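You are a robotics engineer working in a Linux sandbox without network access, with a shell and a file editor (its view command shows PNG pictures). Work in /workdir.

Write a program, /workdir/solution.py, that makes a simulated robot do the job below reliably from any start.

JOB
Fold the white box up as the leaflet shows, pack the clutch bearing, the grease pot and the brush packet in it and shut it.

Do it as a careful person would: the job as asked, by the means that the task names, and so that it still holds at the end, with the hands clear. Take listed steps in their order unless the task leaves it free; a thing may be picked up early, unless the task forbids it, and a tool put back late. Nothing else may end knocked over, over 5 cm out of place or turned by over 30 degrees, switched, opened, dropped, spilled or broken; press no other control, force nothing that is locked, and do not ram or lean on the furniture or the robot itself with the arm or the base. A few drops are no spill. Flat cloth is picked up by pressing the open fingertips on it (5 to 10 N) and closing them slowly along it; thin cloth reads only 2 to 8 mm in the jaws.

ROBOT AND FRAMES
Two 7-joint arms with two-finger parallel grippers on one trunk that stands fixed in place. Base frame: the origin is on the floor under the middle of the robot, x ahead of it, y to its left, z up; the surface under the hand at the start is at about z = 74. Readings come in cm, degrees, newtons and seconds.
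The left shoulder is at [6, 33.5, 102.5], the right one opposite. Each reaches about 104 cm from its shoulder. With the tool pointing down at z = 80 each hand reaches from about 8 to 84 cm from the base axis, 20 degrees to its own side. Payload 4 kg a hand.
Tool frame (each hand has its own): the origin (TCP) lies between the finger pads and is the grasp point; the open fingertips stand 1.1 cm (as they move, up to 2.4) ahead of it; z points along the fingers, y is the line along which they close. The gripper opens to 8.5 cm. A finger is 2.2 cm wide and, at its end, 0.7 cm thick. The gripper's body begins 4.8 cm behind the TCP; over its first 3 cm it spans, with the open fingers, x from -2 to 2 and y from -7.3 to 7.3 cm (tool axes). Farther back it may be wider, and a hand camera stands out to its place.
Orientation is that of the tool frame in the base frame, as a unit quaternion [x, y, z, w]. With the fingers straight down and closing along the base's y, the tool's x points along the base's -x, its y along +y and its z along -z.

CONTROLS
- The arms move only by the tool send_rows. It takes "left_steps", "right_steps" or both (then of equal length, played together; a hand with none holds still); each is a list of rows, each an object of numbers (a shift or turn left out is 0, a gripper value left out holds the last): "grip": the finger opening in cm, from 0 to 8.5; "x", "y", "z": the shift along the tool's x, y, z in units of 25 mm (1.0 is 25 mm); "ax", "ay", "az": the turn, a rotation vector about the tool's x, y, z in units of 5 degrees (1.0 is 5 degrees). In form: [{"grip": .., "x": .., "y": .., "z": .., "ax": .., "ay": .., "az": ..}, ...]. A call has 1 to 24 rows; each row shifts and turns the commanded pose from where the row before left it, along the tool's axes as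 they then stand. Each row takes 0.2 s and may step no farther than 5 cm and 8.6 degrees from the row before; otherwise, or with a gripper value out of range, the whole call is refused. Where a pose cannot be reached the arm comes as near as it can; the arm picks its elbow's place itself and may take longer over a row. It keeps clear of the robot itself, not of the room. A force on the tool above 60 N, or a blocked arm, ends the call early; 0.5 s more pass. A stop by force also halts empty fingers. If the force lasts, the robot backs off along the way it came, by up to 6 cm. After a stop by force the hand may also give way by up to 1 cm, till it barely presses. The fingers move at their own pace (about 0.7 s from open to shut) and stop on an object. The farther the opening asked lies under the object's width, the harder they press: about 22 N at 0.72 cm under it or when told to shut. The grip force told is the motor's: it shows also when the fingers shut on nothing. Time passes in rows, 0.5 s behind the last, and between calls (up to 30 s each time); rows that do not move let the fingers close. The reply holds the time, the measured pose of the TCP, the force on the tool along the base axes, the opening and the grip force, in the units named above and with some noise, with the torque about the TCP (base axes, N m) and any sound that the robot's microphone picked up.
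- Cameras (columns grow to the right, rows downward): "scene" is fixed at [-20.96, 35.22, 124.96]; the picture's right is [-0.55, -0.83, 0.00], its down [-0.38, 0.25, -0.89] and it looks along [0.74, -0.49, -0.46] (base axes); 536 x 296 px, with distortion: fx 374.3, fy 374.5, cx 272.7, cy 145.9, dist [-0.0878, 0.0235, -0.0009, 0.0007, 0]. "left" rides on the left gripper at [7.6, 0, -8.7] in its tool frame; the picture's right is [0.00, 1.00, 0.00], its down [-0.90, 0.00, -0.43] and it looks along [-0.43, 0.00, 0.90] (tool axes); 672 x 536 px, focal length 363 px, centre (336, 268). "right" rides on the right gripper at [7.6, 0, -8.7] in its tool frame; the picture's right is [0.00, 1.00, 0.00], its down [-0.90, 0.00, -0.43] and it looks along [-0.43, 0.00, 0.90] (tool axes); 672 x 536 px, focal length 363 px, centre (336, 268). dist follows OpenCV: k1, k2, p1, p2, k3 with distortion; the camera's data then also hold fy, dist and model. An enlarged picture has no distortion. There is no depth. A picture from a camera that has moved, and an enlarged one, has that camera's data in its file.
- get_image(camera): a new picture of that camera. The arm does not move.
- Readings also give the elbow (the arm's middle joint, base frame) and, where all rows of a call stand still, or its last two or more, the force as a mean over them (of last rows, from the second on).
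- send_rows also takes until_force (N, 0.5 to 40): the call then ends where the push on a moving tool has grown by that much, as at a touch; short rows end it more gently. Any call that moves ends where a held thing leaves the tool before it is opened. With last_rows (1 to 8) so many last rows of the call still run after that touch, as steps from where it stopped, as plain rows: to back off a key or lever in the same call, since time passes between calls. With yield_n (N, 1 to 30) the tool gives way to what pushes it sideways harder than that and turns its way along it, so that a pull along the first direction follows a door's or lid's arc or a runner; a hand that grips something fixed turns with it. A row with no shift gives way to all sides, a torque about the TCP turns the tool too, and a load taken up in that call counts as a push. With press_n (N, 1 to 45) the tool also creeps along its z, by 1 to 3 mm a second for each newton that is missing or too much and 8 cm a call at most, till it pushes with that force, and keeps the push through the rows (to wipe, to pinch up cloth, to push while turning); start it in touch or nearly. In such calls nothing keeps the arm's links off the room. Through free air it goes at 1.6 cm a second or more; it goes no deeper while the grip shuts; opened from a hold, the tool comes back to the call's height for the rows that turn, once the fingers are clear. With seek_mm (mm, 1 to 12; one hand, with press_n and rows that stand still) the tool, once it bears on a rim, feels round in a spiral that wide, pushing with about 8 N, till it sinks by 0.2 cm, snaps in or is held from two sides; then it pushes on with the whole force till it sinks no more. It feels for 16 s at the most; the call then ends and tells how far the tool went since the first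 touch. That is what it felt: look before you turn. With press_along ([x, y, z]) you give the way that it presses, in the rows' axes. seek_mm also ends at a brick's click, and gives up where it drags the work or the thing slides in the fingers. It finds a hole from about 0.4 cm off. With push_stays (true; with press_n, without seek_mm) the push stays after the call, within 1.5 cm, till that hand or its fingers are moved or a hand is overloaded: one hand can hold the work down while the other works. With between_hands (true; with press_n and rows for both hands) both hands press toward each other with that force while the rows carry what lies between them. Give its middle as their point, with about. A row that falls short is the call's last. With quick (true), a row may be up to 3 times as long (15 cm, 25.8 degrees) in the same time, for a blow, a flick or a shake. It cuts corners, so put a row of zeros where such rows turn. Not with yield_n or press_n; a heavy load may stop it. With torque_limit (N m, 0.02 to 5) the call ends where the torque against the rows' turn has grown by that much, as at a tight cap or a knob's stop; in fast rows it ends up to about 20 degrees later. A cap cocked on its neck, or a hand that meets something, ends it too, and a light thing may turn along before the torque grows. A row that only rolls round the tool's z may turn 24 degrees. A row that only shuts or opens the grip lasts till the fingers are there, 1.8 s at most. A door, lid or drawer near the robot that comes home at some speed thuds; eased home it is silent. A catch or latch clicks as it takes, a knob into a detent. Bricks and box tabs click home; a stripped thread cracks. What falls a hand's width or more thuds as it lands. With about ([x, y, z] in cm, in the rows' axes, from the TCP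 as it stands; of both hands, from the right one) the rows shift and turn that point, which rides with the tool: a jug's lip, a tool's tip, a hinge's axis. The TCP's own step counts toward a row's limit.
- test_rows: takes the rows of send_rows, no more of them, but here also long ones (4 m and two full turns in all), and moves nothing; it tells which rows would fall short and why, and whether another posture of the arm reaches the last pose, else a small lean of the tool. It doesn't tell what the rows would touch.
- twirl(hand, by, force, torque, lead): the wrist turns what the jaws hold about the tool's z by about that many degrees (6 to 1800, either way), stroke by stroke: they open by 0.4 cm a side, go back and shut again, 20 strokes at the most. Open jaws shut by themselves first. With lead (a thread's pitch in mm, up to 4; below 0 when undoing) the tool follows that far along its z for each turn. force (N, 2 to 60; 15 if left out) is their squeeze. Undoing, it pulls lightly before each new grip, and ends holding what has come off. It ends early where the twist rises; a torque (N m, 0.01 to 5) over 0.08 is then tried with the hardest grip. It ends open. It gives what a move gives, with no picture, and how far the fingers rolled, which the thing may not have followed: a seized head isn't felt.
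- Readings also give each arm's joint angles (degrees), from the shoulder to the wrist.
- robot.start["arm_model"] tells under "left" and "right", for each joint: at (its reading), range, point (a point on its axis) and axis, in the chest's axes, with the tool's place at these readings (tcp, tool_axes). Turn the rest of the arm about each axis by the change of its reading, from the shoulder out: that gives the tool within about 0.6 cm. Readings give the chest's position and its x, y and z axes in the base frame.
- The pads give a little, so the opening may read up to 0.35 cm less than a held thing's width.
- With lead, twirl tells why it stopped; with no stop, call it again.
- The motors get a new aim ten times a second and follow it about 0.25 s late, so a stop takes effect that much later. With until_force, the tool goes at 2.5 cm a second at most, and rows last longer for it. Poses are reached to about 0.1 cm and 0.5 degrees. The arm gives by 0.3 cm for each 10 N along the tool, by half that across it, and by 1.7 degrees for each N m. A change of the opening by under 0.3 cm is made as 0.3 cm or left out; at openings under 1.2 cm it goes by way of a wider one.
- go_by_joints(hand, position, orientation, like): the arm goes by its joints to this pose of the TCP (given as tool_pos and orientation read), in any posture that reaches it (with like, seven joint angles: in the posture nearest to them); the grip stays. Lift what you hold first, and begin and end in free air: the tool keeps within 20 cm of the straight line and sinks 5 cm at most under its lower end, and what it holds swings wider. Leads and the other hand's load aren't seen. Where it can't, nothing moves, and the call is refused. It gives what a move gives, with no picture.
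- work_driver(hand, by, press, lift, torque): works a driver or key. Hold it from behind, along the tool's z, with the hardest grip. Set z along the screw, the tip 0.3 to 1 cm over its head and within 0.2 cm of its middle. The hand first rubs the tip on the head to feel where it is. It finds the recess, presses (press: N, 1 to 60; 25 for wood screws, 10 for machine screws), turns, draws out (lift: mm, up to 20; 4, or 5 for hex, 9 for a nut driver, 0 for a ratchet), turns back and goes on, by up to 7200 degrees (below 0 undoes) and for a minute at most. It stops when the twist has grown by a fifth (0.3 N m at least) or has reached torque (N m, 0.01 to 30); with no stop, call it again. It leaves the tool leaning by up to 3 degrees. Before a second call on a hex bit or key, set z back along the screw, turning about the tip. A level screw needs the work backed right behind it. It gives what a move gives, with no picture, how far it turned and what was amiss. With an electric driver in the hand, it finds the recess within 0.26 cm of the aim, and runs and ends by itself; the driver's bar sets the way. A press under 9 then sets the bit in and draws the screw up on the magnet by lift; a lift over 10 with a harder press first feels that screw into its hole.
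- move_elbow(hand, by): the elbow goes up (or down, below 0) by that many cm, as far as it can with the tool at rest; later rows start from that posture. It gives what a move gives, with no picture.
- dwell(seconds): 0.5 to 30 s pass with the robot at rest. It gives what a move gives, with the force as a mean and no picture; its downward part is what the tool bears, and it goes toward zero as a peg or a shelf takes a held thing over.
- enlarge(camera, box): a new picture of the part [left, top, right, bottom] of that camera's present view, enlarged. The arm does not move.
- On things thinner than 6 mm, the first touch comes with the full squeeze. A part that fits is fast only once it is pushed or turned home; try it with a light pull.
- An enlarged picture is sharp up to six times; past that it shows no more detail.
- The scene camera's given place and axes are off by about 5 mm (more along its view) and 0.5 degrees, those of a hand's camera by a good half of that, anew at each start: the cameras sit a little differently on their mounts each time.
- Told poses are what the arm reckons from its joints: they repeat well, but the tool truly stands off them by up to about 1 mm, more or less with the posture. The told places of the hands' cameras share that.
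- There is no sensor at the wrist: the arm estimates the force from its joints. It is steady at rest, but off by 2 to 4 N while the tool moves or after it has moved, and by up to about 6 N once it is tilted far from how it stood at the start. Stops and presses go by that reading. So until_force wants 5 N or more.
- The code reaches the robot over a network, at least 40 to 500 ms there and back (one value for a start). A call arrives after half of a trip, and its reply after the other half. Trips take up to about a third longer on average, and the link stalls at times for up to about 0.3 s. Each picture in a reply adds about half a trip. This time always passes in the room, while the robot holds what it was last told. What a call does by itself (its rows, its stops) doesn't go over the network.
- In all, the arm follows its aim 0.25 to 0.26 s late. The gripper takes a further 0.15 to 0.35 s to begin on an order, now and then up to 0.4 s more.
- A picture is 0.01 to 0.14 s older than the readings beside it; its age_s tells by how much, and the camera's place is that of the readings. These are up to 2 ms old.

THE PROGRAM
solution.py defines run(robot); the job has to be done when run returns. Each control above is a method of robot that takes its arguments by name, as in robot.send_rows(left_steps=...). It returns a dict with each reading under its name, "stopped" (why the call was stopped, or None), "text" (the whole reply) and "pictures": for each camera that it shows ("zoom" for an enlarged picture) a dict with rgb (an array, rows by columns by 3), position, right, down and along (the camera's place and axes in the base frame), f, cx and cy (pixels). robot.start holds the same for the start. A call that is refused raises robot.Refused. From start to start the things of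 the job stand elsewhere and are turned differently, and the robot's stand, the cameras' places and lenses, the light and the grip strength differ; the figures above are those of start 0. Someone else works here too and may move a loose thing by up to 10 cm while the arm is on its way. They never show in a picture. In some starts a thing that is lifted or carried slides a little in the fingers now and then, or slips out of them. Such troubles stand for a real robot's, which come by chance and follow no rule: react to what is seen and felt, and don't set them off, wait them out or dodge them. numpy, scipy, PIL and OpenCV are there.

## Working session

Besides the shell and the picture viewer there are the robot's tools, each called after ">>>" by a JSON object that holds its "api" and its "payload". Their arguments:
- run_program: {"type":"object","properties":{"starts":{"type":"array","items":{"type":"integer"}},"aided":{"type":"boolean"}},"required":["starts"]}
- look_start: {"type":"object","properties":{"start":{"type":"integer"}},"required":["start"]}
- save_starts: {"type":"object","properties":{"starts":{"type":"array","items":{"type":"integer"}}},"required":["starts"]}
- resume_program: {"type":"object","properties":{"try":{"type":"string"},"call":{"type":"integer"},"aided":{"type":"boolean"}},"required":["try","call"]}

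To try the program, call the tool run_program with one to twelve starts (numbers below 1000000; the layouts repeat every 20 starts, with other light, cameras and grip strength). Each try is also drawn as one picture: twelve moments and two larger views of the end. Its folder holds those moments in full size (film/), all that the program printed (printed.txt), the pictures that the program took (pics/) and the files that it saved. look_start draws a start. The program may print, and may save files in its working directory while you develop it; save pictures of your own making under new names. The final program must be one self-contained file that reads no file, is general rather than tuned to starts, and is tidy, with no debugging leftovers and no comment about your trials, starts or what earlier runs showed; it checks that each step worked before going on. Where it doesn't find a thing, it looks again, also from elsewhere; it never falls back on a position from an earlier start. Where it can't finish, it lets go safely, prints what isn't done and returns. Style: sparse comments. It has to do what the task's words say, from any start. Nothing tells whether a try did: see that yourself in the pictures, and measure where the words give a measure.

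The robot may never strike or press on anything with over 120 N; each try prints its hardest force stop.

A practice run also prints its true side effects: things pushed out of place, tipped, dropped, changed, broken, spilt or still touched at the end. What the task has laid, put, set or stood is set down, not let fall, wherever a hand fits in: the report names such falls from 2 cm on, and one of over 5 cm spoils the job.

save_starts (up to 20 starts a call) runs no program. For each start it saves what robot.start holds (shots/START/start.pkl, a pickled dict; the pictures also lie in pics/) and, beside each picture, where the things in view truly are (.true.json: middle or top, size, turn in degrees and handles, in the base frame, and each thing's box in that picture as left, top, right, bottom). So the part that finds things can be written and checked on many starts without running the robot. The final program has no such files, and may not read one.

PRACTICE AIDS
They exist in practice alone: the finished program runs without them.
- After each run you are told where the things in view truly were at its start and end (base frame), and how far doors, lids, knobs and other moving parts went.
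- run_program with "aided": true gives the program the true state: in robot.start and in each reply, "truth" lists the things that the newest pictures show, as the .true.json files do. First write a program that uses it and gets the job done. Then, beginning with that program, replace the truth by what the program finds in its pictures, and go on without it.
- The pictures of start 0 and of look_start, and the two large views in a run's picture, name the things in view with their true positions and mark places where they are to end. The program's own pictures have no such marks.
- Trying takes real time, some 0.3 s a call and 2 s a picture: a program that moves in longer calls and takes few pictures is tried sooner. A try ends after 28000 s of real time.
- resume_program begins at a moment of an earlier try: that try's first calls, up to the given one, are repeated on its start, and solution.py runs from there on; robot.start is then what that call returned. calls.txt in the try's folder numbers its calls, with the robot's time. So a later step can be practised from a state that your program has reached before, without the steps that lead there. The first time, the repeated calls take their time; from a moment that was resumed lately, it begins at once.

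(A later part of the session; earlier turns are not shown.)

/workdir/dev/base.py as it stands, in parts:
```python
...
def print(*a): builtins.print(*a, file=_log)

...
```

>>> {"api": "run_program", "payload": {"starts": [3010,3111,3212,3313,3414,3515,3616,3717,3818,3919], "aided": false}}

```text
start 3010: the program ran to its end; ended at 653 s after 303 calls; force stops 0; side effects: none; picture: runs/070_start3010/film.png
truly, at the start (base frame, cm): white box middle [36.8, -16.1, 74.1], turned -65.0 degrees; clutch bearing middle [33.6, 8.7, 74.9], turned -105.0 degrees; white box inside top [37.0, -16.1, 74.3], turned -65.0 degrees; grease pot middle [40.6, 6.0, 74.9], turned 90.0 degrees; brush packet middle [47.3, 7.8, 74.9], turned 18.0 degrees; red t-shirt middle [59.1, 37.9, 79.3], its own corners (two of the hem, then the upper outer ends) [[68.5, 35.2, 74.2], [63.7, 37.1, 74.1], [68.9, 46.1, 75.3], [66.9, 42.7, 74.4]], the middle of its top edge [56.6, 37.7, 83.3], 11% lying open; white box left lid wing middle [51.5, 0.5, 74.1], turned to 0.0 degrees (shut 90.0, open 0.0); white box right back ear middle [50.2, -20.6, 74.1], turned to 0.0 degrees (shut 90.0, open 0.0); white box right side middle [41.0, -25.0, 74.1], turned to 0.0 degrees (shut 90.0, open 0.0); white box back wall middle [46.1, -11.7, 74.1], turned to -0.0 degrees (shut 90.0, open 0.0); white box right lid wing middle [58.9, -15.4, 74.1], turned to 0.0 degrees (shut 90.0, open 0.0); white box left back ear middle [41.9, -3.0, 74.1], turned to 0.0 degrees (shut 90.0, open 0.0); white box lid middle [55.0, -7.6, 74.1], turned to 0.0 degrees (shut 90.0, open 0.0); white box lid flap middle [63.4, -3.6, 74.1], turned to 0.0 degrees (shut 90.0, open 0.0); white box right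 front ear middle [31.5, -29.4, 74.1], turned to -0.0 degrees (shut 90.0, open 0.0); box leaflet middle [58.6, -51.8, 87.3], turned -93.0 degrees
truly, at the end (base frame, cm): white box inside top [39.2, 2.2, 74.3], turned -88.0 degrees; white box left lid wing middle [38.9, 9.5, 76.6], turned to 87.2 degrees (shut 90.0, open 0.0); white box left side middle [38.6, 9.9, 76.3], turned to 89.1 degrees (shut 90.0, open 0.0); white box right lid wing middle [39.5, -5.1, 76.6], turned to 87.2 degrees (shut 90.0, open 0.0); white box right side middle [39.3, -5.5, 76.3], turned to 89.1 degrees (shut 90.0, open 0.0); white box lid middle [39.4, 2.2, 78.2], turned to 90.3 degrees (shut 90.0, open 0.0); white box back wall middle [47.1, 2.5, 76.3], turned to 90.6 degrees (shut 90.0, open 0.0); white box wall top middle [31.1, 1.8, 78.4], turned to 81.2 degrees (shut 90.0, open 0.0); white box lid flap middle [32.1, 1.9, 76.5], turned to 100.4 degrees (shut 90.0, open 0.0); white box inner wall middle [31.5, 1.9, 76.4], turned to 97.7 degrees (shut 90.0, open 0.0); white box front wall middle [30.8, 1.8, 76.3], turned to 89.4 degrees (shut 90.0, open 0.0); red t-shirt middle [59.1, 37.9, 79.3], its own corners (two of the hem, then the upper outer ends) [[68.5, 35.2, 74.2], [63.7, 37.1, 74.1], [68.9, 46.1, 75.3], [66.9, 42.7, 74.4]], the middle of its top edge [56.6, 37.7, 83.3], 11% lying open; box leaflet middle [58.6, -51.8, 87.3], turned -93.0 degrees
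truly, parts that move: white box left lid wing turns from 90 (shut) to 0 (open) degrees: 0 at the start, 0 to 96.4 on the way, 87.2 at the end; white box right back ear turns from 90 (shut) to 0 (open) degrees: 0 at the start, -59.1 to 147.3 on the way, 90 at the end; white box right side turns from 90 (shut) to 0 (open) degrees: 0 at the start, 0 to 154.5 on the way, 89.1 at the end; white box back wall turns from 90 (shut) to 0 (open) degrees: -0 at the start, -0.2 to 90.6 on the way, 90.6 at the end; white box right lid wing turns from 90 (shut) to 0 (open) degrees: 0 at the start, 0 to 97.9 on the way, 87.2 at the end; white box left back ear turns from 90 (shut) to 0 (open) degrees: 0 at the start, -67.7 to 144.8 on the way, 90 at the end; white box lid turns from 90 (shut) to 0 (open) degrees: 0 at the start, -17.7 to 90.3 on the way, 90.3 at the end; white box lid flap turns from 90 (shut) to 0 (open) degrees: 0 at the start, 0 to 168.6 on the way, 100.4 at the end
The box is folded, packed and shut.

start 3111: the program ran to its end; ended at 683 s after 301 calls; force stops 0; side effects: none; picture: runs/070_start3111/film.png
truly, at the start (base frame, cm): white box middle [42.0, -14.3, 74.1], turned -87.0 degrees; clutch bearing middle [32.0, 7.1, 74.9], turned -94.0 degrees; white box inside top [42.1, -14.3, 74.3], turned -87.0 degrees; grease pot middle [41.0, 11.0, 74.9], turned 93.0 degrees; brush packet middle [50.4, 7.7, 74.9], turned 14.0 degrees; white box right back ear middle [52.7, -23.5, 74.1], turned to 0.0 degrees (shut 90.0, open 0.0); white box right side middle [42.5, -24.1, 74.1], turned to 0.0 degrees (shut 90.0, open 0.0); white box back wall middle [52.2, -13.7, 74.1], turned to -0.0 degrees (shut 90.0, open 0.0); white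 box right lid wing middle [62.7, -22.0, 74.1], turned to 0.0 degrees (shut 90.0, open 0.0); white box right front ear middle [32.1, -24.7, 74.1], turned to -0.0 degrees (shut 90.0, open 0.0); white box lid middle [61.9, -13.2, 74.1], turned to 0.0 degrees (shut 90.0, open 0.0); box leaflet middle [63.3, -46.8, 87.3], turned -79.0 degrees; white box front wall middle [31.7, -14.9, 74.1], turned to -0.0 degrees (shut 90.0, open 0.0); white box left back ear middle [51.6, -4.0, 74.1], turned to 0.0 degrees (shut 90.0, open 0.0); red t-shirt middle [59.1, 42.9, 79.3], its own corners (two of the hem, then the upper outer ends) [[68.5, 40.2, 74.2], [63.7, 42.1, 74.1], [68.9, 51.1, 75.3], [66.9, 47.7, 74.4]], the middle of its top edge [56.6, 42.7, 83.3], 11% lying open; white box left side middle [41.4, -4.6, 74.1], turned to 0.0 degrees (shut 90.0, open 0.0)
truly, at the end (base frame, cm): white box right lid wing middle [39.9, -6.0, 76.6], turned to 87.4 degrees (shut 90.0, open 0.0); white box right side middle [39.7, -6.4, 76.3], turned to 89.8 degrees (shut 90.0, open 0.0); white box left lid wing middle [39.5, 8.6, 76.6], turned to 87.3 degrees (shut 90.0, open 0.0); white box left side middle [39.3, 9.0, 76.3], turned to 89.3 degrees (shut 90.0, open 0.0); white box lid middle [39.9, 1.3, 78.2], turned to 90.8 degrees (shut 90.0, open 0.0); white box wall top middle [31.6, 1.1, 78.4], turned to 81.8 degrees (shut 90.0, open 0.0); white box back wall middle [47.6, 1.5, 76.3], turned to 90.6 degrees (shut 90.0, open 0.0); white box lid flap middle [32.6, 1.1, 76.4], turned to 99.8 degrees (shut 90.0, open 0.0); white box inner wall middle [32.0, 1.1, 76.4], turned to 97.1 degrees (shut 90.0, open 0.0); white box front wall middle [31.3, 1.1, 76.3], turned to 89.4 degrees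 (shut 90.0, open 0.0); red t-shirt middle [59.1, 42.9, 79.3], its own corners (two of the hem, then the upper outer ends) [[68.5, 40.2, 74.2], [63.7, 42.1, 74.1], [68.9, 51.1, 75.3], [66.9, 47.7, 74.4]], the middle of its top edge [56.6, 42.7, 83.3], 11% lying open; box leaflet middle [63.3, -46.8, 87.3], turned -79.0 degrees
truly, parts that move: white box right back ear turns from 90 (shut) to 0 (open) degrees: 0 at the start, -59.5 to 148.7 on the way, 90 at the end; white box right side turns from 90 (shut) to 0 (open) degrees: 0 at the start, 0 to 154.6 on the way, 89.8 at the end; white box back wall turns from 90 (shut) to 0 (open) degrees: -0 at the start, -0.1 to 90.6 on the way, 90.6 at the end; white box right lid wing turns from 90 (shut) to 0 (open) degrees: 0 at the start, 0 to 95.3 on the way, 87.4 at the end; white box right front ear turns from 90 (shut) to 0 (open) degrees: -0 at the start, -59.6 to 145.3 on the way, 89.5 at the end; white box lid turns from 90 (shut) to 0 (open) degrees: 0 at the start, -10.5 to 90.8 on the way, 90.8 at the end; white box front wall turns from 90 (shut) to 0 (open) degrees: -0 at the start, -0 to 90.6 on the way, 89.4 at the end; white box left back ear turns from 90 (shut) to 0 (open) degrees: 0 at the start, -60.6 to 146.4 on the way, 90 at the end
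The box is folded, packed and shut.

start 3212: the program ran to its end; ended at 630 s after 300 calls; force stops 0; side effects: none; picture: runs/070_start3212/film.png
truly, at the start (base frame, cm): white box middle [50.3, -3.6, 74.1], turned -108.0 degrees; clutch bearing middle [42.9, 15.4, 74.9], turned -118.0 degrees; white box inside top [50.4, -3.6, 74.3], turned -108.0 degrees; grease pot middle [50.7, 15.9, 74.9], turned 67.0 degrees; brush packet middle [58.0, 12.7, 74.9], turned 4.0 degrees; white box right back ear middle [57.1, -15.9, 74.1], turned to 0.0 degrees (shut 90.0, open 0.0); white box right side middle [47.3, -12.9, 74.1], turned to 0.0 degrees (shut 90.0, open 0.0); white box back wall middle [60.1, -6.7, 74.1], turned to -0.0 degrees (shut 90.0, open 0.0); white box right lid wing middle [67.0, -18.1, 74.1], turned to 0.0 degrees (shut 90.0, open 0.0); white box right front ear middle [37.4, -9.7, 74.1], turned to -0.0 degrees (shut 90.0, open 0.0); white box lid middle [69.4, -9.6, 74.1], turned to 0.0 degrees (shut 90.0, open 0.0); white box front wall middle [40.5, -0.5, 74.1], turned to -0.0 degrees (shut 90.0, open 0.0); white box wall top middle [38.2, 0.2, 74.1], turned to 0.0 degrees (shut 90.0, open 0.0); white box left back ear middle [62.9, 2.6, 74.1], turned to 0.0 degrees (shut 90.0, open 0.0); white box left side middle [53.2, 5.7, 74.1], turned to 0.0 degrees (shut 90.0, open 0.0); white box inner wall middle [35.9, 1.0, 74.1], turned to 0.0 degrees (shut 90.0, open 0.0)
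truly, at the end (base frame, cm): white box right lid wing middle [40.4, -1.7, 76.6], turned to 87.4 degrees (shut 90.0, open 0.0); white box left lid wing middle [39.4, 12.8, 76.6], turned to 87.3 degrees (shut 90.0, open 0.0); white box right side middle [40.2, -2.1, 76.3], turned to 89.7 degrees (shut 90.0, open 0.0); white box left side middle [39.2, 13.2, 76.3], turned to 89.5 degrees (shut 90.0, open 0.0); white box lid middle [40.2, 5.5, 78.2], turned to 90.7 degrees (shut 90.0, open 0.0); white box wall top middle [31.9, 5.0, 78.4], turned to 81.4 degrees (shut 90.0, open 0.0); white box back wall middle [47.8, 6.1, 76.3], turned to 90.6 degrees (shut 90.0, open 0.0); white box lid flap middle [32.8, 5.0, 76.4], turned to 98.6 degrees (shut 90.0, open 0.0); white box inner wall middle [32.3, 5.0, 76.4], turned to 97.5 degrees (shut 90.0, open 0.0); white box front wall middle [31.6, 4.9, 76.3], turned to 89.4 degrees (shut 90.0, open 0.0); red t-shirt middle [69.1, 48.0, 79.3], its own corners (two of the hem, then the upper outer ends) [[78.5, 45.2, 74.2], [73.7, 47.1, 74.1], [78.9, 56.1, 75.3], [76.9, 52.7, 74.4]], the middle of its top edge [66.6, 47.7, 83.3], 11% lying open
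truly, parts that move: white box right back ear turns from 90 (shut) to 0 (open) degrees: 0 at the start, -61.1 to 148.5 on the way, 90 at the end; white box right side turns from 90 (shut) to 0 (open) degrees: 0 at the start, 0 to 155.1 on the way, 89.7 at the end; white box back wall turns from 90 (shut) to 0 (open) degrees: -0 at the start, -0.4 to 90.6 on the way, 90.6 at the end; white box right lid wing turns from 90 (shut) to 0 (open) degrees: 0 at the start, 0 to 96.3 on the way, 87.4 at the end; white box right front ear turns from 90 (shut) to 0 (open) degrees: -0 at the start, -61.1 to 146.5 on the way, 89.5 at the end; white box lid turns from 90 (shut) to 0 (open) degrees: 0 at the start, -10.5 to 90.7 on the way, 90.7 at the end; white box front wall turns from 90 (shut) to 0 (open) degrees: -0 at the start, -0 to 90.6 on the way, 89.4 at the end; white box wall top turns from 90 (shut) to 0 (open) degrees: 0 at the start, 0 to 98.4 on the way, 81.4 at the end
The box is folded, packed and shut.

start 3313: the program ran to its end; ended at 604 s after 302 calls; force stops 0; side effects: none; picture: runs/070_start3313/film.png
truly, at the start (base frame, cm): white box middle [37.2, -10.8, 74.1], turned -95.0 degrees; clutch bearing middle [34.0, 13.2, 74.9], turned -80.0 degrees; white box inside top [37.3, -10.8, 74.3], turned -95.0 degrees; grease pot middle [44.4, 8.0, 74.9], turned 117.0 degrees; brush packet middle [52.4, 15.0, 74.9], turned 19.0 degrees; white box back wall middle [47.4, -11.6, 74.1], turned to -0.0 degrees (shut 90.0, open 0.0); white box right back ear middle [46.5, -21.3, 74.1], turned to 0.0 degrees (shut 90.0, open 0.0); white box right side middle [36.3, -20.5, 74.1], turned to 0.0 degrees (shut 90.0, open 0.0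); white box left back ear middle [48.1, -1.9, 74.1], turned to 0.0 degrees (shut 90.0, open 0.0); white box lid middle [57.1, -12.4, 74.1], turned to 0.0 degrees (shut 90.0, open 0.0); white box left side middle [38.0, -1.0, 74.1], turned to 0.0 degrees (shut 90.0, open 0.0); red t-shirt middle [59.1, 42.9, 79.3], its own corners (two of the hem, then the upper outer ends) [[68.5, 40.2, 74.2], [63.7, 42.1, 74.1], [68.9, 51.1, 75.3], [66.9, 47.7, 74.4]], the middle of its top edge [56.6, 42.7, 83.3], 11% lying open; white box right lid wing middle [56.6, -21.2, 74.1], turned to 0.0 degrees (shut 90.0, open 0.0); white box left lid wing middle [58.1, -3.7, 74.1], turned to 0.0 degrees (shut 90.0, open 0.0); white box front wall middle [26.9, -9.9, 74.1], turned to -0.0 degrees (shut 90.0, open 0.0); white box right front ear middle [25.9, -19.6, 74.1], turned to -0.0 degrees (shut 90.0, open 0.0)
truly, at the end (base frame, cm): white box right lid wing middle [39.6, -5.9, 76.7], turned to 87.4 degrees (shut 90.0, open 0.0); white box right side middle [39.4, -6.3, 76.3], turned to 89.8 degrees (shut 90.0, open 0.0); white box left lid wing middle [39.1, 8.6, 76.7], turned to 87.3 degrees (shut 90.0, open 0.0); white box left side middle [38.9, 9.0, 76.3], turned to 89.3 degrees (shut 90.0, open 0.0); white box lid middle [39.6, 1.3, 78.3], turned to 90.0 degrees (shut 90.0, open 0.0); white box wall top middle [31.3, 1.1, 78.4], turned to 81.2 degrees (shut 90.0, open 0.0); white box back wall middle [47.3, 1.6, 76.3], turned to 90.6 degrees (shut 90.0, open 0.0); white box lid flap middle [32.3, 1.1, 76.6], turned to 99.9 degrees (shut 90.0, open 0.0); white box inner wall middle [31.7, 1.1, 76.4], turned to 97.7 degrees (shut 90.0, open 0.0); white box front wall middle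 [31.0, 1.1, 76.3], turned to 89.4 degrees (shut 90.0, open 0.0); red t-shirt middle [59.1, 42.9, 79.3], its own corners (two of the hem, then the upper outer ends) [[68.5, 40.2, 74.2], [63.7, 42.1, 74.1], [68.9, 51.1, 75.3], [66.9, 47.7, 74.4]], the middle of its top edge [56.6, 42.7, 83.3], 11% lying open; box leaflet middle [58.6, -48.0, 87.3], turned -94.0 degrees
truly, parts that move: white box back wall turns from 90 (shut) to 0 (open) degrees: -0 at the start, -0.1 to 90.6 on the way, 90.6 at the end; white box right back ear turns from 90 (shut) to 0 (open) degrees: 0 at the start, -59.5 to 147.1 on the way, 90 at the end; white box right side turns from 90 (shut) to 0 (open) degrees: 0 at the start, 0 to 154.6 on the way, 89.8 at the end; white box left back ear turns from 90 (shut) to 0 (open) degrees: 0 at the start, -57.7 to 148.1 on the way, 90 at the end; white box lid turns from 90 (shut) to 0 (open) degrees: 0 at the start, -12.3 to 90 on the way, 90 at the end; white box left side turns from 90 (shut) to 0 (open) degrees: 0 at the start, 0 to 154.1 on the way, 89.3 at the end; white box right lid wing turns from 90 (shut) to 0 (open) degrees: 0 at the start, 0 to 96.3 on the way, 87.4 at the end; white box left lid wing turns from 90 (shut) to 0 (open) degrees: 0 at the start, 0 to 96.7 on the way, 87.3 at the end
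The box is folded, packed and shut.

start 3414: the program ran to its end; ended at 586 s after 293 calls; force stops 0; side effects: none; picture: runs/070_start3414/film.png
truly, at the start (base frame, cm): white box middle [46.1, 0.1, 74.1], turned -92.0 degrees; clutch bearing middle [38.1, 23.7, 74.9], turned -54.0 degrees; white box inside top [46.3, 0.1, 74.3], turned -92.0 degrees; grease pot middle [46.5, 22.3, 74.9], turned 89.0 degrees; brush packet middle [57.1, 21.8, 74.9], turned 11.0 degrees; red t-shirt middle [64.1, 53.0, 79.3], its own corners (two of the hem, then the upper outer ends) [[73.5, 50.2, 74.2], [68.7, 52.1, 74.1], [73.9, 61.1, 75.3], [71.9, 57.7, 74.4]], the middle of its top edge [61.6, 52.7, 83.3], 11% lying open; white box right side middle [45.8, -9.7, 74.1], turned to 0.0 degrees (shut 90.0, open 0.0); white box right front ear middle [35.4, -9.4, 74.1], turned to -0.0 degrees (shut 90.0, open 0.0); white box right back ear middle [56.0, -9.9, 74.1], turned to 0.0 degrees (shut 90.0, open 0.0); white box front wall middle [35.8, 0.4, 74.1], turned to -0.0 degrees (shut 90.0, open 0.0); white box back wall middle [56.4, -0.2, 74.1], turned to -0.0 degrees (shut 90.0, open 0.0); white box wall top middle [33.4, 0.4, 74.1], turned to 0.0 degrees (shut 90.0, open 0.0); white box inner wall middle [31.0, 0.5, 74.1], turned to 0.0 degrees (shut 90.0, open 0.0); white box left side middle [46.4, 9.8, 74.1], turned to 0.0 degrees (shut 90.0, open 0.0); white box left front ear middle [35.9, 10.1, 74.1], turned to -0.0 degrees (shut 90.0, open 0.0); white box left back ear middle [56.6, 9.5, 74.1], turned to 0.0 degrees (shut 90.0, open 0.0)
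truly, at the end (base frame, cm): white box inside top [39.8, 12.0, 74.3], turned -89.0 degrees; white box right lid wing middle [40.0, 4.7, 76.6], turned to 87.3 degrees (shut 90.0, open 0.0); white box left lid wing middle [39.7, 19.2, 76.6], turned to 87.3 degrees (shut 90.0, open 0.0); white box right side middle [39.8, 4.3, 76.3], turned to 89.4 degrees (shut 90.0, open 0.0); white box left side middle [39.5, 19.6, 76.3], turned to 89.3 degrees (shut 90.0, open 0.0); white box lid middle [40.1, 12.0, 78.2], turned to 90.3 degrees (shut 90.0, open 0.0); white box wall top middle [31.8, 11.8, 78.4], turned to 81.5 degrees (shut 90.0, open 0.0); white box back wall middle [47.8, 12.1, 76.3], turned to 90.6 degrees (shut 90.0, open 0.0); white box lid flap middle [32.7, 11.8, 76.5], turned to 98.2 degrees (shut 90.0, open 0.0); white box inner wall middle [32.2, 11.8, 76.4], turned to 97.5 degrees (shut 90.0, open 0.0); white box front wall middle [31.5, 11.8, 76.3], turned to 89.4 degrees (shut 90.0, open 0.0); red t-shirt middle [64.1, 53.0, 79.3], its own corners (two of the hem, then the upper outer ends) [[73.5, 50.2, 74.2], [68.7, 52.1, 74.1], [73.9, 61.1, 75.3], [71.9, 57.7, 74.4]], the middle of its top edge [61.6, 52.7, 83.3], 11% lying open; box leaflet middle [67.0, -37.5, 87.3], turned -83.0 degrees
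truly, parts that move: white box right side turns from 90 (shut) to 0 (open) degrees: 0 at the start, 0 to 153.8 on the way, 89.4 at the end; white box right front ear turns from 90 (shut) to 0 (open) degrees: -0 at the start, -56.8 to 146.8 on the way, 89.5 at the end; white box right back ear turns from 90 (shut) to 0 (open) degrees: 0 at the start, -56.8 to 147.9 on the way, 90 at the end; white box front wall turns from 90 (shut) to 0 (open) degrees: -0 at the start, -0 to 90.4 on the way, 89.4 at the end; white box back wall turns from 90 (shut) to 0 (open) degrees: -0 at the start, -0.1 to 90.6 on the way, 90.6 at the end; white box wall top turns from 90 (shut) to 0 (open) degrees: 0 at the start, 0 to 98 on the way, 81.5 at the end; white box inner wall turns from 90 (shut) to 0 (open) degrees: 0 at the start, 0 to 109.7 on the way, 97.5 at the end; white box left side turns from 90 (shut) to 0 (open) degrees: 0 at the start, 0 to 153.8 on the way, 89.3 at the end
The box is folded, packed and shut.

start 3515: the program ran to its end; ended at 618 s after 296 calls; force stops 0; side effects: none; picture: runs/070_start3515/film.png
truly, at the start (base frame, cm): white box middle [40.6, -13.5, 74.1], turned -71.0 degrees; clutch bearing middle [38.1, 9.3, 74.9], turned -92.0 degrees; white box inside top [40.8, -13.5, 74.3], turned -71.0 degrees; grease pot middle [45.6, 6.0, 74.9], turned 90.0 degrees; brush packet middle [52.8, 7.4, 74.9], turned -13.0 degrees; white box right side middle [43.8, -22.8, 74.1], turned to 0.0 degrees (shut 90.0, open 0.0); white box right back ear middle [53.4, -19.4, 74.1], turned to 0.0 degrees (shut 90.0, open 0.0); white box right front ear middle [33.9, -26.2, 74.1], turned to -0.0 degrees (shut 90.0, open 0.0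); white box back wall middle [50.3, -10.2, 74.1], turned to -0.0 degrees (shut 90.0, open 0.0); white box right lid wing middle [62.7, -15.2, 74.1], turned to 0.0 degrees (shut 90.0, open 0.0); white box front wall middle [30.9, -16.9, 74.1], turned to -0.0 degrees (shut 90.0, open 0.0); white box wall top middle [28.6, -17.7, 74.1], turned to -0.0 degrees (shut 90.0, open 0.0); white box lid middle [59.5, -7.0, 74.1], turned to 0.0 degrees (shut 90.0, open 0.0); white box inner wall middle [26.3, -18.5, 74.1], turned to 0.0 degrees (shut 90.0, open 0.0); white box left side middle [37.4, -4.3, 74.1], turned to 0.0 degrees (shut 90.0, open 0.0); box leaflet middle [62.9, -52.1, 87.3], turned -91.0 degrees
truly, at the end (base frame, cm): white box inside top [39.7, 0.5, 74.3], turned -87.0 degrees; white box left lid wing middle [39.4, 7.7, 76.5], turned to 87.3 degrees (shut 90.0, open 0.0); white box left side middle [39.2, 8.1, 76.3], turned to 89.2 degrees (shut 90.0, open 0.0); white box right lid wing middle [40.1, -6.8, 76.5], turned to 87.4 degrees (shut 90.0, open 0.0); white box right side middle [39.9, -7.2, 76.3], turned to 89.8 degrees (shut 90.0, open 0.0); white box lid middle [40.0, 0.5, 78.1], turned to 91.1 degrees (shut 90.0, open 0.0); white box back wall middle [47.7, 0.8, 76.3], turned to 90.6 degrees (shut 90.0, open 0.0); white box wall top middle [31.7, 0.1, 78.4], turned to 81.7 degrees (shut 90.0, open 0.0); white box lid flap middle [32.7, 0.2, 76.3], turned to 99.9 degrees (shut 90.0, open 0.0); white box inner wall middle [32.1, 0.1, 76.4], turned to 97.2 degrees (shut 90.0, open 0.0); white box front wall middle [31.4, 0.1, 76.3], turned to 89.4 degrees (shut 90.0, open 0.0); red t-shirt middle [64.1, 37.9, 79.3], its own corners (two of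 the hem, then the upper outer ends) [[73.6, 35.2, 74.2], [68.7, 37.0, 74.1], [73.9, 46.1, 75.3], [71.9, 42.7, 74.4]], the middle of its top edge [61.6, 37.7, 83.3], 11% lying open; box leaflet middle [62.9, -52.1, 87.3], turned -91.0 degrees
truly, parts that move: white box right side turns from 90 (shut) to 0 (open) degrees: 0 at the start, 0 to 155.9 on the way, 89.8 at the end; white box right back ear turns from 90 (shut) to 0 (open) degrees: 0 at the start, -63.7 to 147.7 on the way, 90 at the end; white box right front ear turns from 90 (shut) to 0 (open) degrees: -0 at the start, -63.7 to 145.1 on the way, 89.5 at the end; white box back wall turns from 90 (shut) to 0 (open) degrees: -0 at the start, -0.4 to 90.6 on the way, 90.6 at the end; white box right lid wing turns from 90 (shut) to 0 (open) degrees: 0 at the start, 0 to 97.7 on the way, 87.4 at the end; white box front wall turns from 90 (shut) to 0 (open) degrees: -0 at the start, -0 to 90.5 on the way, 89.4 at the end; white box wall top turns from 90 (shut) to 0 (open) degrees: -0 at the start, -0 to 98 on the way, 81.7 at the end; white box lid turns from 90 (shut) to 0 (open) degrees: 0 at the start, -1.1 to 91.1 on the way, 91.1 at the end
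The box is folded, packed and shut.

start 3616: the program ran to its end; ended at 687 s after 293 calls; force stops 0; side effects: none; picture: runs/070_start3616/film.png
truly, at the start (base frame, cm): white box middle [37.0, -25.9, 74.1], turned -78.0 degrees; clutch bearing middle [32.8, 1.6, 74.9], turned -63.0 degrees; white box inside top [37.1, -25.9, 74.3], turned -78.0 degrees; grease pot middle [40.6, 2.7, 74.9], turned 86.0 degrees; brush packet middle [49.7, 2.4, 74.9], turned 14.0 degrees; white box right back ear middle [49.0, -33.3, 74.1], turned to 0.0 degrees (shut 90.0, open 0.0); white box right lid wing middle [58.7, -30.2, 74.1], turned to 0.0 degrees (shut 90.0, open 0.0); white box back wall middle [47.0, -23.7, 74.1], turned to -0.0 degrees (shut 90.0, open 0.0); white box right side middle [39.0, -35.4, 74.1], turned to 0.0 degrees (shut 90.0, open 0.0); white box lid middle [56.5, -21.7, 74.1], turned to 0.0 degrees (shut 90.0, open 0.0); box leaflet middle [60.0, -58.5, 87.3], turned -91.0 degrees; white box lid flap middle [65.6, -19.7, 74.1], turned to 0.0 degrees (shut 90.0, open 0.0); white box left back ear middle [44.9, -14.2, 74.1], turned to 0.0 degrees (shut 90.0, open 0.0); white box left lid wing middle [55.0, -13.0, 74.1], turned to 0.0 degrees (shut 90.0, open 0.0); white box right front ear middle [28.8, -37.6, 74.1], turned to -0.0 degrees (shut 90.0, open 0.0); white box left side middle [34.9, -16.3, 74.1], turned to 0.0 degrees (shut 90.0, open 0.0)
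truly, at the end (base frame, cm): white box inside top [39.4, -0.2, 74.3], turned -89.0 degrees; white box left lid wing middle [39.3, 7.1, 76.6], turned to 87.3 degrees (shut 90.0, open 0.0); white box left side middle [39.1, 7.5, 76.3], turned to 89.4 degrees (shut 90.0, open 0.0); white box right lid wing middle [39.6, -7.5, 76.6], turned to 87.3 degrees (shut 90.0, open 0.0); white box right side middle [39.4, -7.9, 76.3], turned to 89.4 degrees (shut 90.0, open 0.0); white box lid middle [39.7, -0.2, 78.2], turned to 90.8 degrees (shut 90.0, open 0.0); white box back wall middle [47.4, 0.0, 76.3], turned to 90.6 degrees (shut 90.0, open 0.0); white box wall top middle [31.4, -0.3, 78.4], turned to 80.9 degrees (shut 90.0, open 0.0); white box lid flap middle [32.4, -0.3, 76.4], turned to 100.6 degrees (shut 90.0, open 0.0); white box inner wall middle [31.8, -0.3, 76.4], turned to 98.0 degrees (shut 90.0, open 0.0); white box front wall middle [31.1, -0.3, 76.3], turned to 89.4 degrees (shut 90.0, open 0.0); red t-shirt middle [59.1, 32.9, 79.3], its own corners (two of the hem, then the upper outer ends) [[68.5, 30.2, 74.2], [63.7, 32.1, 74.1], [68.9, 41.1, 75.3], [66.9, 37.7, 74.4]], the middle of its top edge [56.6, 32.7, 83.3], 11% lying open
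truly, parts that move: white box right back ear turns from 90 (shut) to 0 (open) degrees: 0 at the start, -64 to 147.1 on the way, 90 at the end; white box right lid wing turns from 90 (shut) to 0 (open) degrees: 0 at the start, 0 to 100.4 on the way, 87.3 at the end; white box back wall turns from 90 (shut) to 0 (open) degrees: -0 at the start, -0.3 to 90.7 on the way, 90.6 at the end; white box right side turns from 90 (shut) to 0 (open) degrees: 0 at the start, 0 to 156 on the way, 89.4 at the end; white box lid turns from 90 (shut) to 0 (open) degrees: 0 at the start, -52.5 to 90.8 on the way, 90.8 at the end; white box lid flap turns from 90 (shut) to 0 (open) degrees: 0 at the start, 0 to 169.1 on the way, 100.6 at the end; white box left back ear turns from 90 (shut) to 0 (open) degrees: 0 at the start, -57.9 to 147.8 on the way, 90 at the end; white box left lid wing turns from 90 (shut) to 0 (open) degrees: 0 at the start, 0 to 99.3 on the way, 87.3 at the end
The box is folded, packed and shut.

start 3717: the program ran to its end; ended at 575 s after 293 calls; force stops 0; side effects: none; picture: runs/070_start3717/film.png
truly, at the start (base frame, cm): white box middle [41.7, -8.6, 74.1], turned -84.0 degrees; clutch bearing middle [33.5, 13.0, 74.9], turned -124.0 degrees; white box inside top [41.9, -8.6, 74.3], turned -84.0 degrees; grease pot middle [40.7, 7.5, 74.9], turned 93.0 degrees; brush packet middle [48.6, 11.3, 74.9], turned -16.0 degrees; white box right back ear middle [52.8, -17.3, 74.1], turned to 0.0 degrees (shut 90.0, open 0.0); white box right side middle [42.7, -18.3, 74.1], turned to 0.0 degrees (shut 90.0, open 0.0); white box back wall middle [51.9, -7.6, 74.1], turned to -0.0 degrees (shut 90.0, open 0.0); white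 box right lid wing middle [62.8, -15.3, 74.1], turned to 0.0 degrees (shut 90.0, open 0.0); white box lid middle [61.6, -6.6, 74.1], turned to 0.0 degrees (shut 90.0, open 0.0); white box right front ear middle [32.3, -19.4, 74.1], turned to -0.0 degrees (shut 90.0, open 0.0); white box left back ear middle [50.9, 2.1, 74.1], turned to 0.0 degrees (shut 90.0, open 0.0); white box front wall middle [31.5, -9.7, 74.1], turned to -0.0 degrees (shut 90.0, open 0.0); white box left side middle [40.7, 1.1, 74.1], turned to 0.0 degrees (shut 90.0, open 0.0); red t-shirt middle [59.1, 42.9, 79.3], its own corners (two of the hem, then the upper outer ends) [[68.5, 40.2, 74.2], [63.7, 42.1, 74.1], [68.9, 51.1, 75.3], [66.9, 47.7, 74.4]], the middle of its top edge [56.6, 42.7, 83.3], 11% lying open; white box left lid wing middle [61.0, 2.2, 74.1], turned to 0.0 degrees (shut 90.0, open 0.0)
truly, at the end (base frame, cm): white box inside top [39.5, -0.6, 74.3], turned -91.0 degrees; white box right lid wing middle [39.4, -7.8, 76.6], turned to 87.2 degrees (shut 90.0, open 0.0); white box right side middle [39.2, -8.2, 76.3], turned to 89.1 degrees (shut 90.0, open 0.0); white box left lid wing middle [39.6, 6.7, 76.6], turned to 87.3 degrees (shut 90.0, open 0.0); white box left side middle [39.4, 7.1, 76.3], turned to 89.4 degrees (shut 90.0, open 0.0); white box lid middle [39.7, -0.6, 78.2], turned to 90.6 degrees (shut 90.0, open 0.0); white box back wall middle [47.4, -0.6, 76.3], turned to 90.6 degrees (shut 90.0, open 0.0); white box wall top middle [31.4, -0.5, 78.4], turned to 81.7 degrees (shut 90.0, open 0.0); white box lid flap middle [32.4, -0.5, 76.4], turned to 99.7 degrees (shut 90.0, open 0.0); white box inner wall middle [31.8, -0.5, 76.4], turned to 97.2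 degrees (shut 90.0, open 0.0); white box front wall middle [31.1, -0.5, 76.3], turned to 89.4 degrees (shut 90.0, open 0.0); red t-shirt middle [59.1, 42.9, 79.3], its own corners (two of the hem, then the upper outer ends) [[68.5, 40.2, 74.2], [63.7, 42.1, 74.1], [68.9, 51.1, 75.3], [66.9, 47.7, 74.4]], the middle of its top edge [56.6, 42.7, 83.3], 11% lying open; box leaflet middle [63.7, -48.1, 87.3], turned -91.0 degrees
truly, parts that move: white box right back ear turns from 90 (shut) to 0 (open) degrees: 0 at the start, -59.6 to 145.6 on the way, 90 at the end; white box right side turns from 90 (shut) to 0 (open) degrees: 0 at the start, 0 to 154.6 on the way, 89.1 at the end; white box back wall turns from 90 (shut) to 0 (open) degrees: -0 at the start, -0.2 to 90.6 on the way, 90.6 at the end; white box right lid wing turns from 90 (shut) to 0 (open) degrees: 0 at the start, 0 to 95.3 on the way, 87.2 at the end; white box lid turns from 90 (shut) to 0 (open) degrees: 0 at the start, -46.1 to 90.6 on the way, 90.6 at the end; white box right front ear turns from 90 (shut) to 0 (open) degrees: -0 at the start, -59.6 to 146.8 on the way, 89.5 at the end; white box left back ear turns from 90 (shut) to 0 (open) degrees: 0 at the start, -58.6 to 148.7 on the way, 90 at the end; white box front wall turns from 90 (shut) to 0 (open) degrees: -0 at the start, -0 to 90.6 on the way, 89.4 at the end
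The box is folded, packed and shut.

start 3818: the program ran to its end; ended at 669 s after 294 calls; force stops 0; side effects: none; picture: runs/070_start3818/film.png
truly, at the start (base frame, cm): white box middle [40.5, -6.1, 74.1], turned -99.0 degrees; clutch bearing middle [33.6, 16.2, 74.9], turned -96.0 degrees; white box inside top [40.6, -6.2, 74.3], turned -99.0 degrees; grease pot middle [40.8, 14.9, 74.9], turned 100.0 degrees; brush packet middle [50.0, 16.7, 74.9], turned 8.0 degrees; white box right back ear middle [49.0, -17.3, 74.1], turned to 0.0 degrees (shut 90.0, open 0.0); white box back wall middle [50.6, -7.7, 74.1], turned to -0.0 degrees (shut 90.0, open 0.0); white box right lid wing middle [59.2, -17.9, 74.1], turned to 0.0 degrees (shut 90.0, open 0.0); white box lid middle [60.2, -9.2, 74.1], turned to 0.0 degrees (shut 90.0, open 0.0); white box right side middle [39.0, -15.8, 74.1], turned to 0.0 degrees (shut 90.0, open 0.0); white box left back ear middle [52.0, 1.9, 74.1], turned to 0.0 degrees (shut 90.0, open 0.0); white box left lid wing middle [61.9, -0.6, 74.1], turned to 0.0 degrees (shut 90.0, open 0.0); white box lid flap middle [69.4, -10.6, 74.1], turned to 0.0 degrees (shut 90.0, open 0.0); white box left side middle [42.0, 3.5, 74.1], turned to 0.0 degrees (shut 90.0, open 0.0); white box right front ear middle [28.6, -14.2, 74.1], turned to -0.0 degrees (shut 90.0, open 0.0); white box front wall middle [30.3, -4.6, 74.1], turned to -0.0 degrees (shut 90.0, open 0.0)
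truly, at the end (base frame, cm): white box left lid wing middle [39.6, 13.0, 76.6], turned to 87.3 degrees (shut 90.0, open 0.0); white box right lid wing middle [40.0, -1.5, 76.6], turned to 87.2 degrees (shut 90.0, open 0.0); white box left side middle [39.4, 13.4, 76.3], turned to 89.6 degrees (shut 90.0, open 0.0); white box right side middle [39.8, -1.9, 76.3], turned to 89.1 degrees (shut 90.0, open 0.0); white box lid middle [40.0, 5.8, 78.2], turned to 90.5 degrees (shut 90.0, open 0.0); white box back wall middle [47.7, 5.9, 76.3], turned to 90.6 degrees (shut 90.0, open 0.0); white box wall top middle [31.7, 5.6, 78.4], turned to 81.9 degrees (shut 90.0, open 0.0); white box lid flap middle [32.7, 5.6, 76.4], turned to 98.2 degrees (shut 90.0, open 0.0); white box inner wall middle [32.1, 5.6, 76.4], turned to 97.0 degrees (shut 90.0, open 0.0); white box front wall middle [31.4, 5.6, 76.3], turned to 89.4 degrees (shut 90.0, open 0.0); red t-shirt middle [59.1, 47.9, 79.3], its own corners (two of the hem, then the upper outer ends) [[68.5, 45.2, 74.2], [63.7, 47.1, 74.1], [68.9, 56.1, 75.3], [66.9, 52.7, 74.4]], the middle of its top edge [56.6, 47.7, 83.3], 11% lying open; box leaflet middle [62.6, -42.4, 87.3], turned -82.0 degrees
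truly, parts that move: white box right back ear turns from 90 (shut) to 0 (open) degrees: 0 at the start, -62.8 to 145.8 on the way, 90 at the end; white box back wall turns from 90 (shut) to 0 (open) degrees: -0 at the start, -0.1 to 90.6 on the way, 90.6 at the end; white box right lid wing turns from 90 (shut) to 0 (open) degrees: 0 at the start, 0 to 96.2 on the way, 87.2 at the end; white box lid turns from 90 (shut) to 0 (open) degrees: 0 at the start, -1.9 to 90.5 on the way, 90.5 at the end; white box right side turns from 90 (shut) to 0 (open) degrees: 0 at the start, 0 to 155.6 on the way, 89.1 at the end; white box left back ear turns from 90 (shut) to 0 (open) degrees: 0 at the start, -61.8 to 147.9 on the way, 90 at the end; white box left lid wing turns from 90 (shut) to 0 (open) degrees: 0 at the start, 0 to 100.9 on the way, 87.3 at the end; white box lid flap turns from 90 (shut) to 0 (open) degrees: 0 at the start, 0 to 167.3 on the way, 98.2 at the end
The box is folded, packed and shut.

start 3919: the program ran to its end; ended at 673 s after 331 calls; force stops 0; side effects: none; picture: runs/070_start3919/film.png
truly, at the start (base frame, cm): white box middle [46.3, -14.6, 74.1], turned -76.0 degrees; clutch bearing middle [38.7, 7.0, 74.9], turned -75.0 degrees; white box inside top [46.4, -14.5, 74.3], turned -76.0 degrees; grease pot middle [46.7, 2.6, 74.9], turned 90.0 degrees; brush packet middle [53.7, 5.7, 74.9], turned 4.0 degrees; white box right side middle [48.6, -24.0, 74.1], turned to 0.0 degrees (shut 90.0, open 0.0); white box right back ear middle [58.5, -21.5, 74.1], turned to 0.0 degrees (shut 90.0, open 0.0); white box back wall middle [56.2, -12.1, 74.1], turned to -0.0 degrees (shut 90.0, open 0.0); white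 box right front ear middle [38.5, -26.6, 74.1], turned to -0.0 degrees (shut 90.0, open 0.0); white box front wall middle [36.3, -17.1, 74.1], turned to -0.0 degrees (shut 90.0, open 0.0); white box wall top middle [33.9, -17.6, 74.1], turned to 0.0 degrees (shut 90.0, open 0.0); white box left side middle [43.9, -5.1, 74.1], turned to 0.0 degrees (shut 90.0, open 0.0); white box right lid wing middle [68.1, -18.2, 74.1], turned to 0.0 degrees (shut 90.0, open 0.0); white box inner wall middle [31.6, -18.2, 74.1], turned to 0.0 degrees (shut 90.0, open 0.0); white box left back ear middle [53.8, -2.6, 74.1], turned to 0.0 degrees (shut 90.0, open 0.0); white box lid middle [65.7, -9.7, 74.1], turned to 0.0 degrees (shut 90.0, open 0.0)
truly, at the end (base frame, cm): white box inside top [39.8, 0.1, 74.3], turned -87.0 degrees; white box right lid wing middle [40.2, -7.2, 76.6], turned to 87.2 degrees (shut 90.0, open 0.0); white box right side middle [40.0, -7.6, 76.3], turned to 89.1 degrees (shut 90.0, open 0.0); white box left lid wing middle [39.5, 7.4, 76.6], turned to 87.2 degrees (shut 90.0, open 0.0); white box left side middle [39.3, 7.8, 76.3], turned to 89.2 degrees (shut 90.0, open 0.0); white box lid middle [40.1, 0.1, 78.2], turned to 90.3 degrees (shut 90.0, open 0.0); white box wall top middle [31.8, -0.3, 78.4], turned to 81.5 degrees (shut 90.0, open 0.0); white box back wall middle [47.8, 0.5, 76.3], turned to 90.6 degrees (shut 90.0, open 0.0); white box lid flap middle [32.7, -0.2, 76.5], turned to 97.7 degrees (shut 90.0, open 0.0); white box inner wall middle [32.2, -0.3, 76.4], turned to 97.5 degrees (shut 90.0, open 0.0); white box front wall middle [31.5, -0.3, 76.3], turned to 89.4 degrees (shut 90.0, open 0.0); red t-shirt middle [64.0,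 37.9, 79.2], its own corners (two of the hem, then the upper outer ends) [[73.5, 35.2, 74.2], [68.7, 37.1, 74.1], [73.9, 46.2, 75.3], [71.9, 42.7, 74.4]], the middle of its top edge [61.5, 37.6, 83.3], 12% lying open
truly, parts that move: white box right side turns from 90 (shut) to 0 (open) degrees: 0 at the start, 0 to 154.3 on the way, 89.1 at the end; white box right back ear turns from 90 (shut) to 0 (open) degrees: 0 at the start, -58.4 to 144.2 on the way, 90 at the end; white box back wall turns from 90 (shut) to 0 (open) degrees: -0 at the start, -0.2 to 90.6 on the way, 90.6 at the end; white box right front ear turns from 90 (shut) to 0 (open) degrees: -0 at the start, -58.4 to 89.9 on the way, 89.5 at the end; white box front wall turns from 90 (shut) to 0 (open) degrees: -0 at the start, -0 to 90.4 on the way, 89.4 at the end; white box wall top turns from 90 (shut) to 0 (open) degrees: 0 at the start, -0.1 to 98 on the way, 81.5 at the end; white box left side turns from 90 (shut) to 0 (open) degrees: 0 at the start, 0 to 156.3 on the way, 89.2 at the end; white box right lid wing turns from 90 (shut) to 0 (open) degrees: 0 at the start, 0 to 103.6 on the way, 87.2 at the end
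Trying to raise the front wall: the front wall did not come up.
Trying to pack the things: the grease pot is not in the fingers.
The box is folded, packed and shut.
```

```bash
cd /workdir && cp solution.py dev/final_070.py && cp -r src dev/src_070 && cat > dev/packed.py <<'EOF'
from PIL import Image, ImageDraw
import glob, sys
D=sorted(glob.glob('runs/%s_*'%sys.argv[1]))
W=Image.new('RGB',(280*6,223*2))
for i,d in enumerate(D):
    P=sorted(glob.glob(d+'/pics/*.png'))
    k=len(P)-1
    while 'right' in P[k]: k-=2
    m=Image.open(P[k]).resize((280,223)); ImageDraw.Draw(m).text((4,4),d[5:],fill='yellow')
    W.paste(m,(280*(i%6),223*(i//6)))
W.save('/tmp/m.png')
EOF
python3 dev/packed.py 070; python3 - <<'EOF'
from PIL import Image, ImageDraw
import glob
P=sorted(glob.glob('/workdir/runs/070_start3919/pics/*.png'))
print(len(P))
P=P[10:]
W=Image.new('RGB',(240*8,191*((len(P)+7)//8)))
for i,p in enumerate(P):
    m=Image.open(p).resize((240,191)); ImageDraw.Draw(m).text((4,4),p.split('/')[-1],fill='yellow')
    W.paste(m,(240*(i%8),191*(i//8)))
W.save('/tmp/n.png')
EOF
```

```text
51
```

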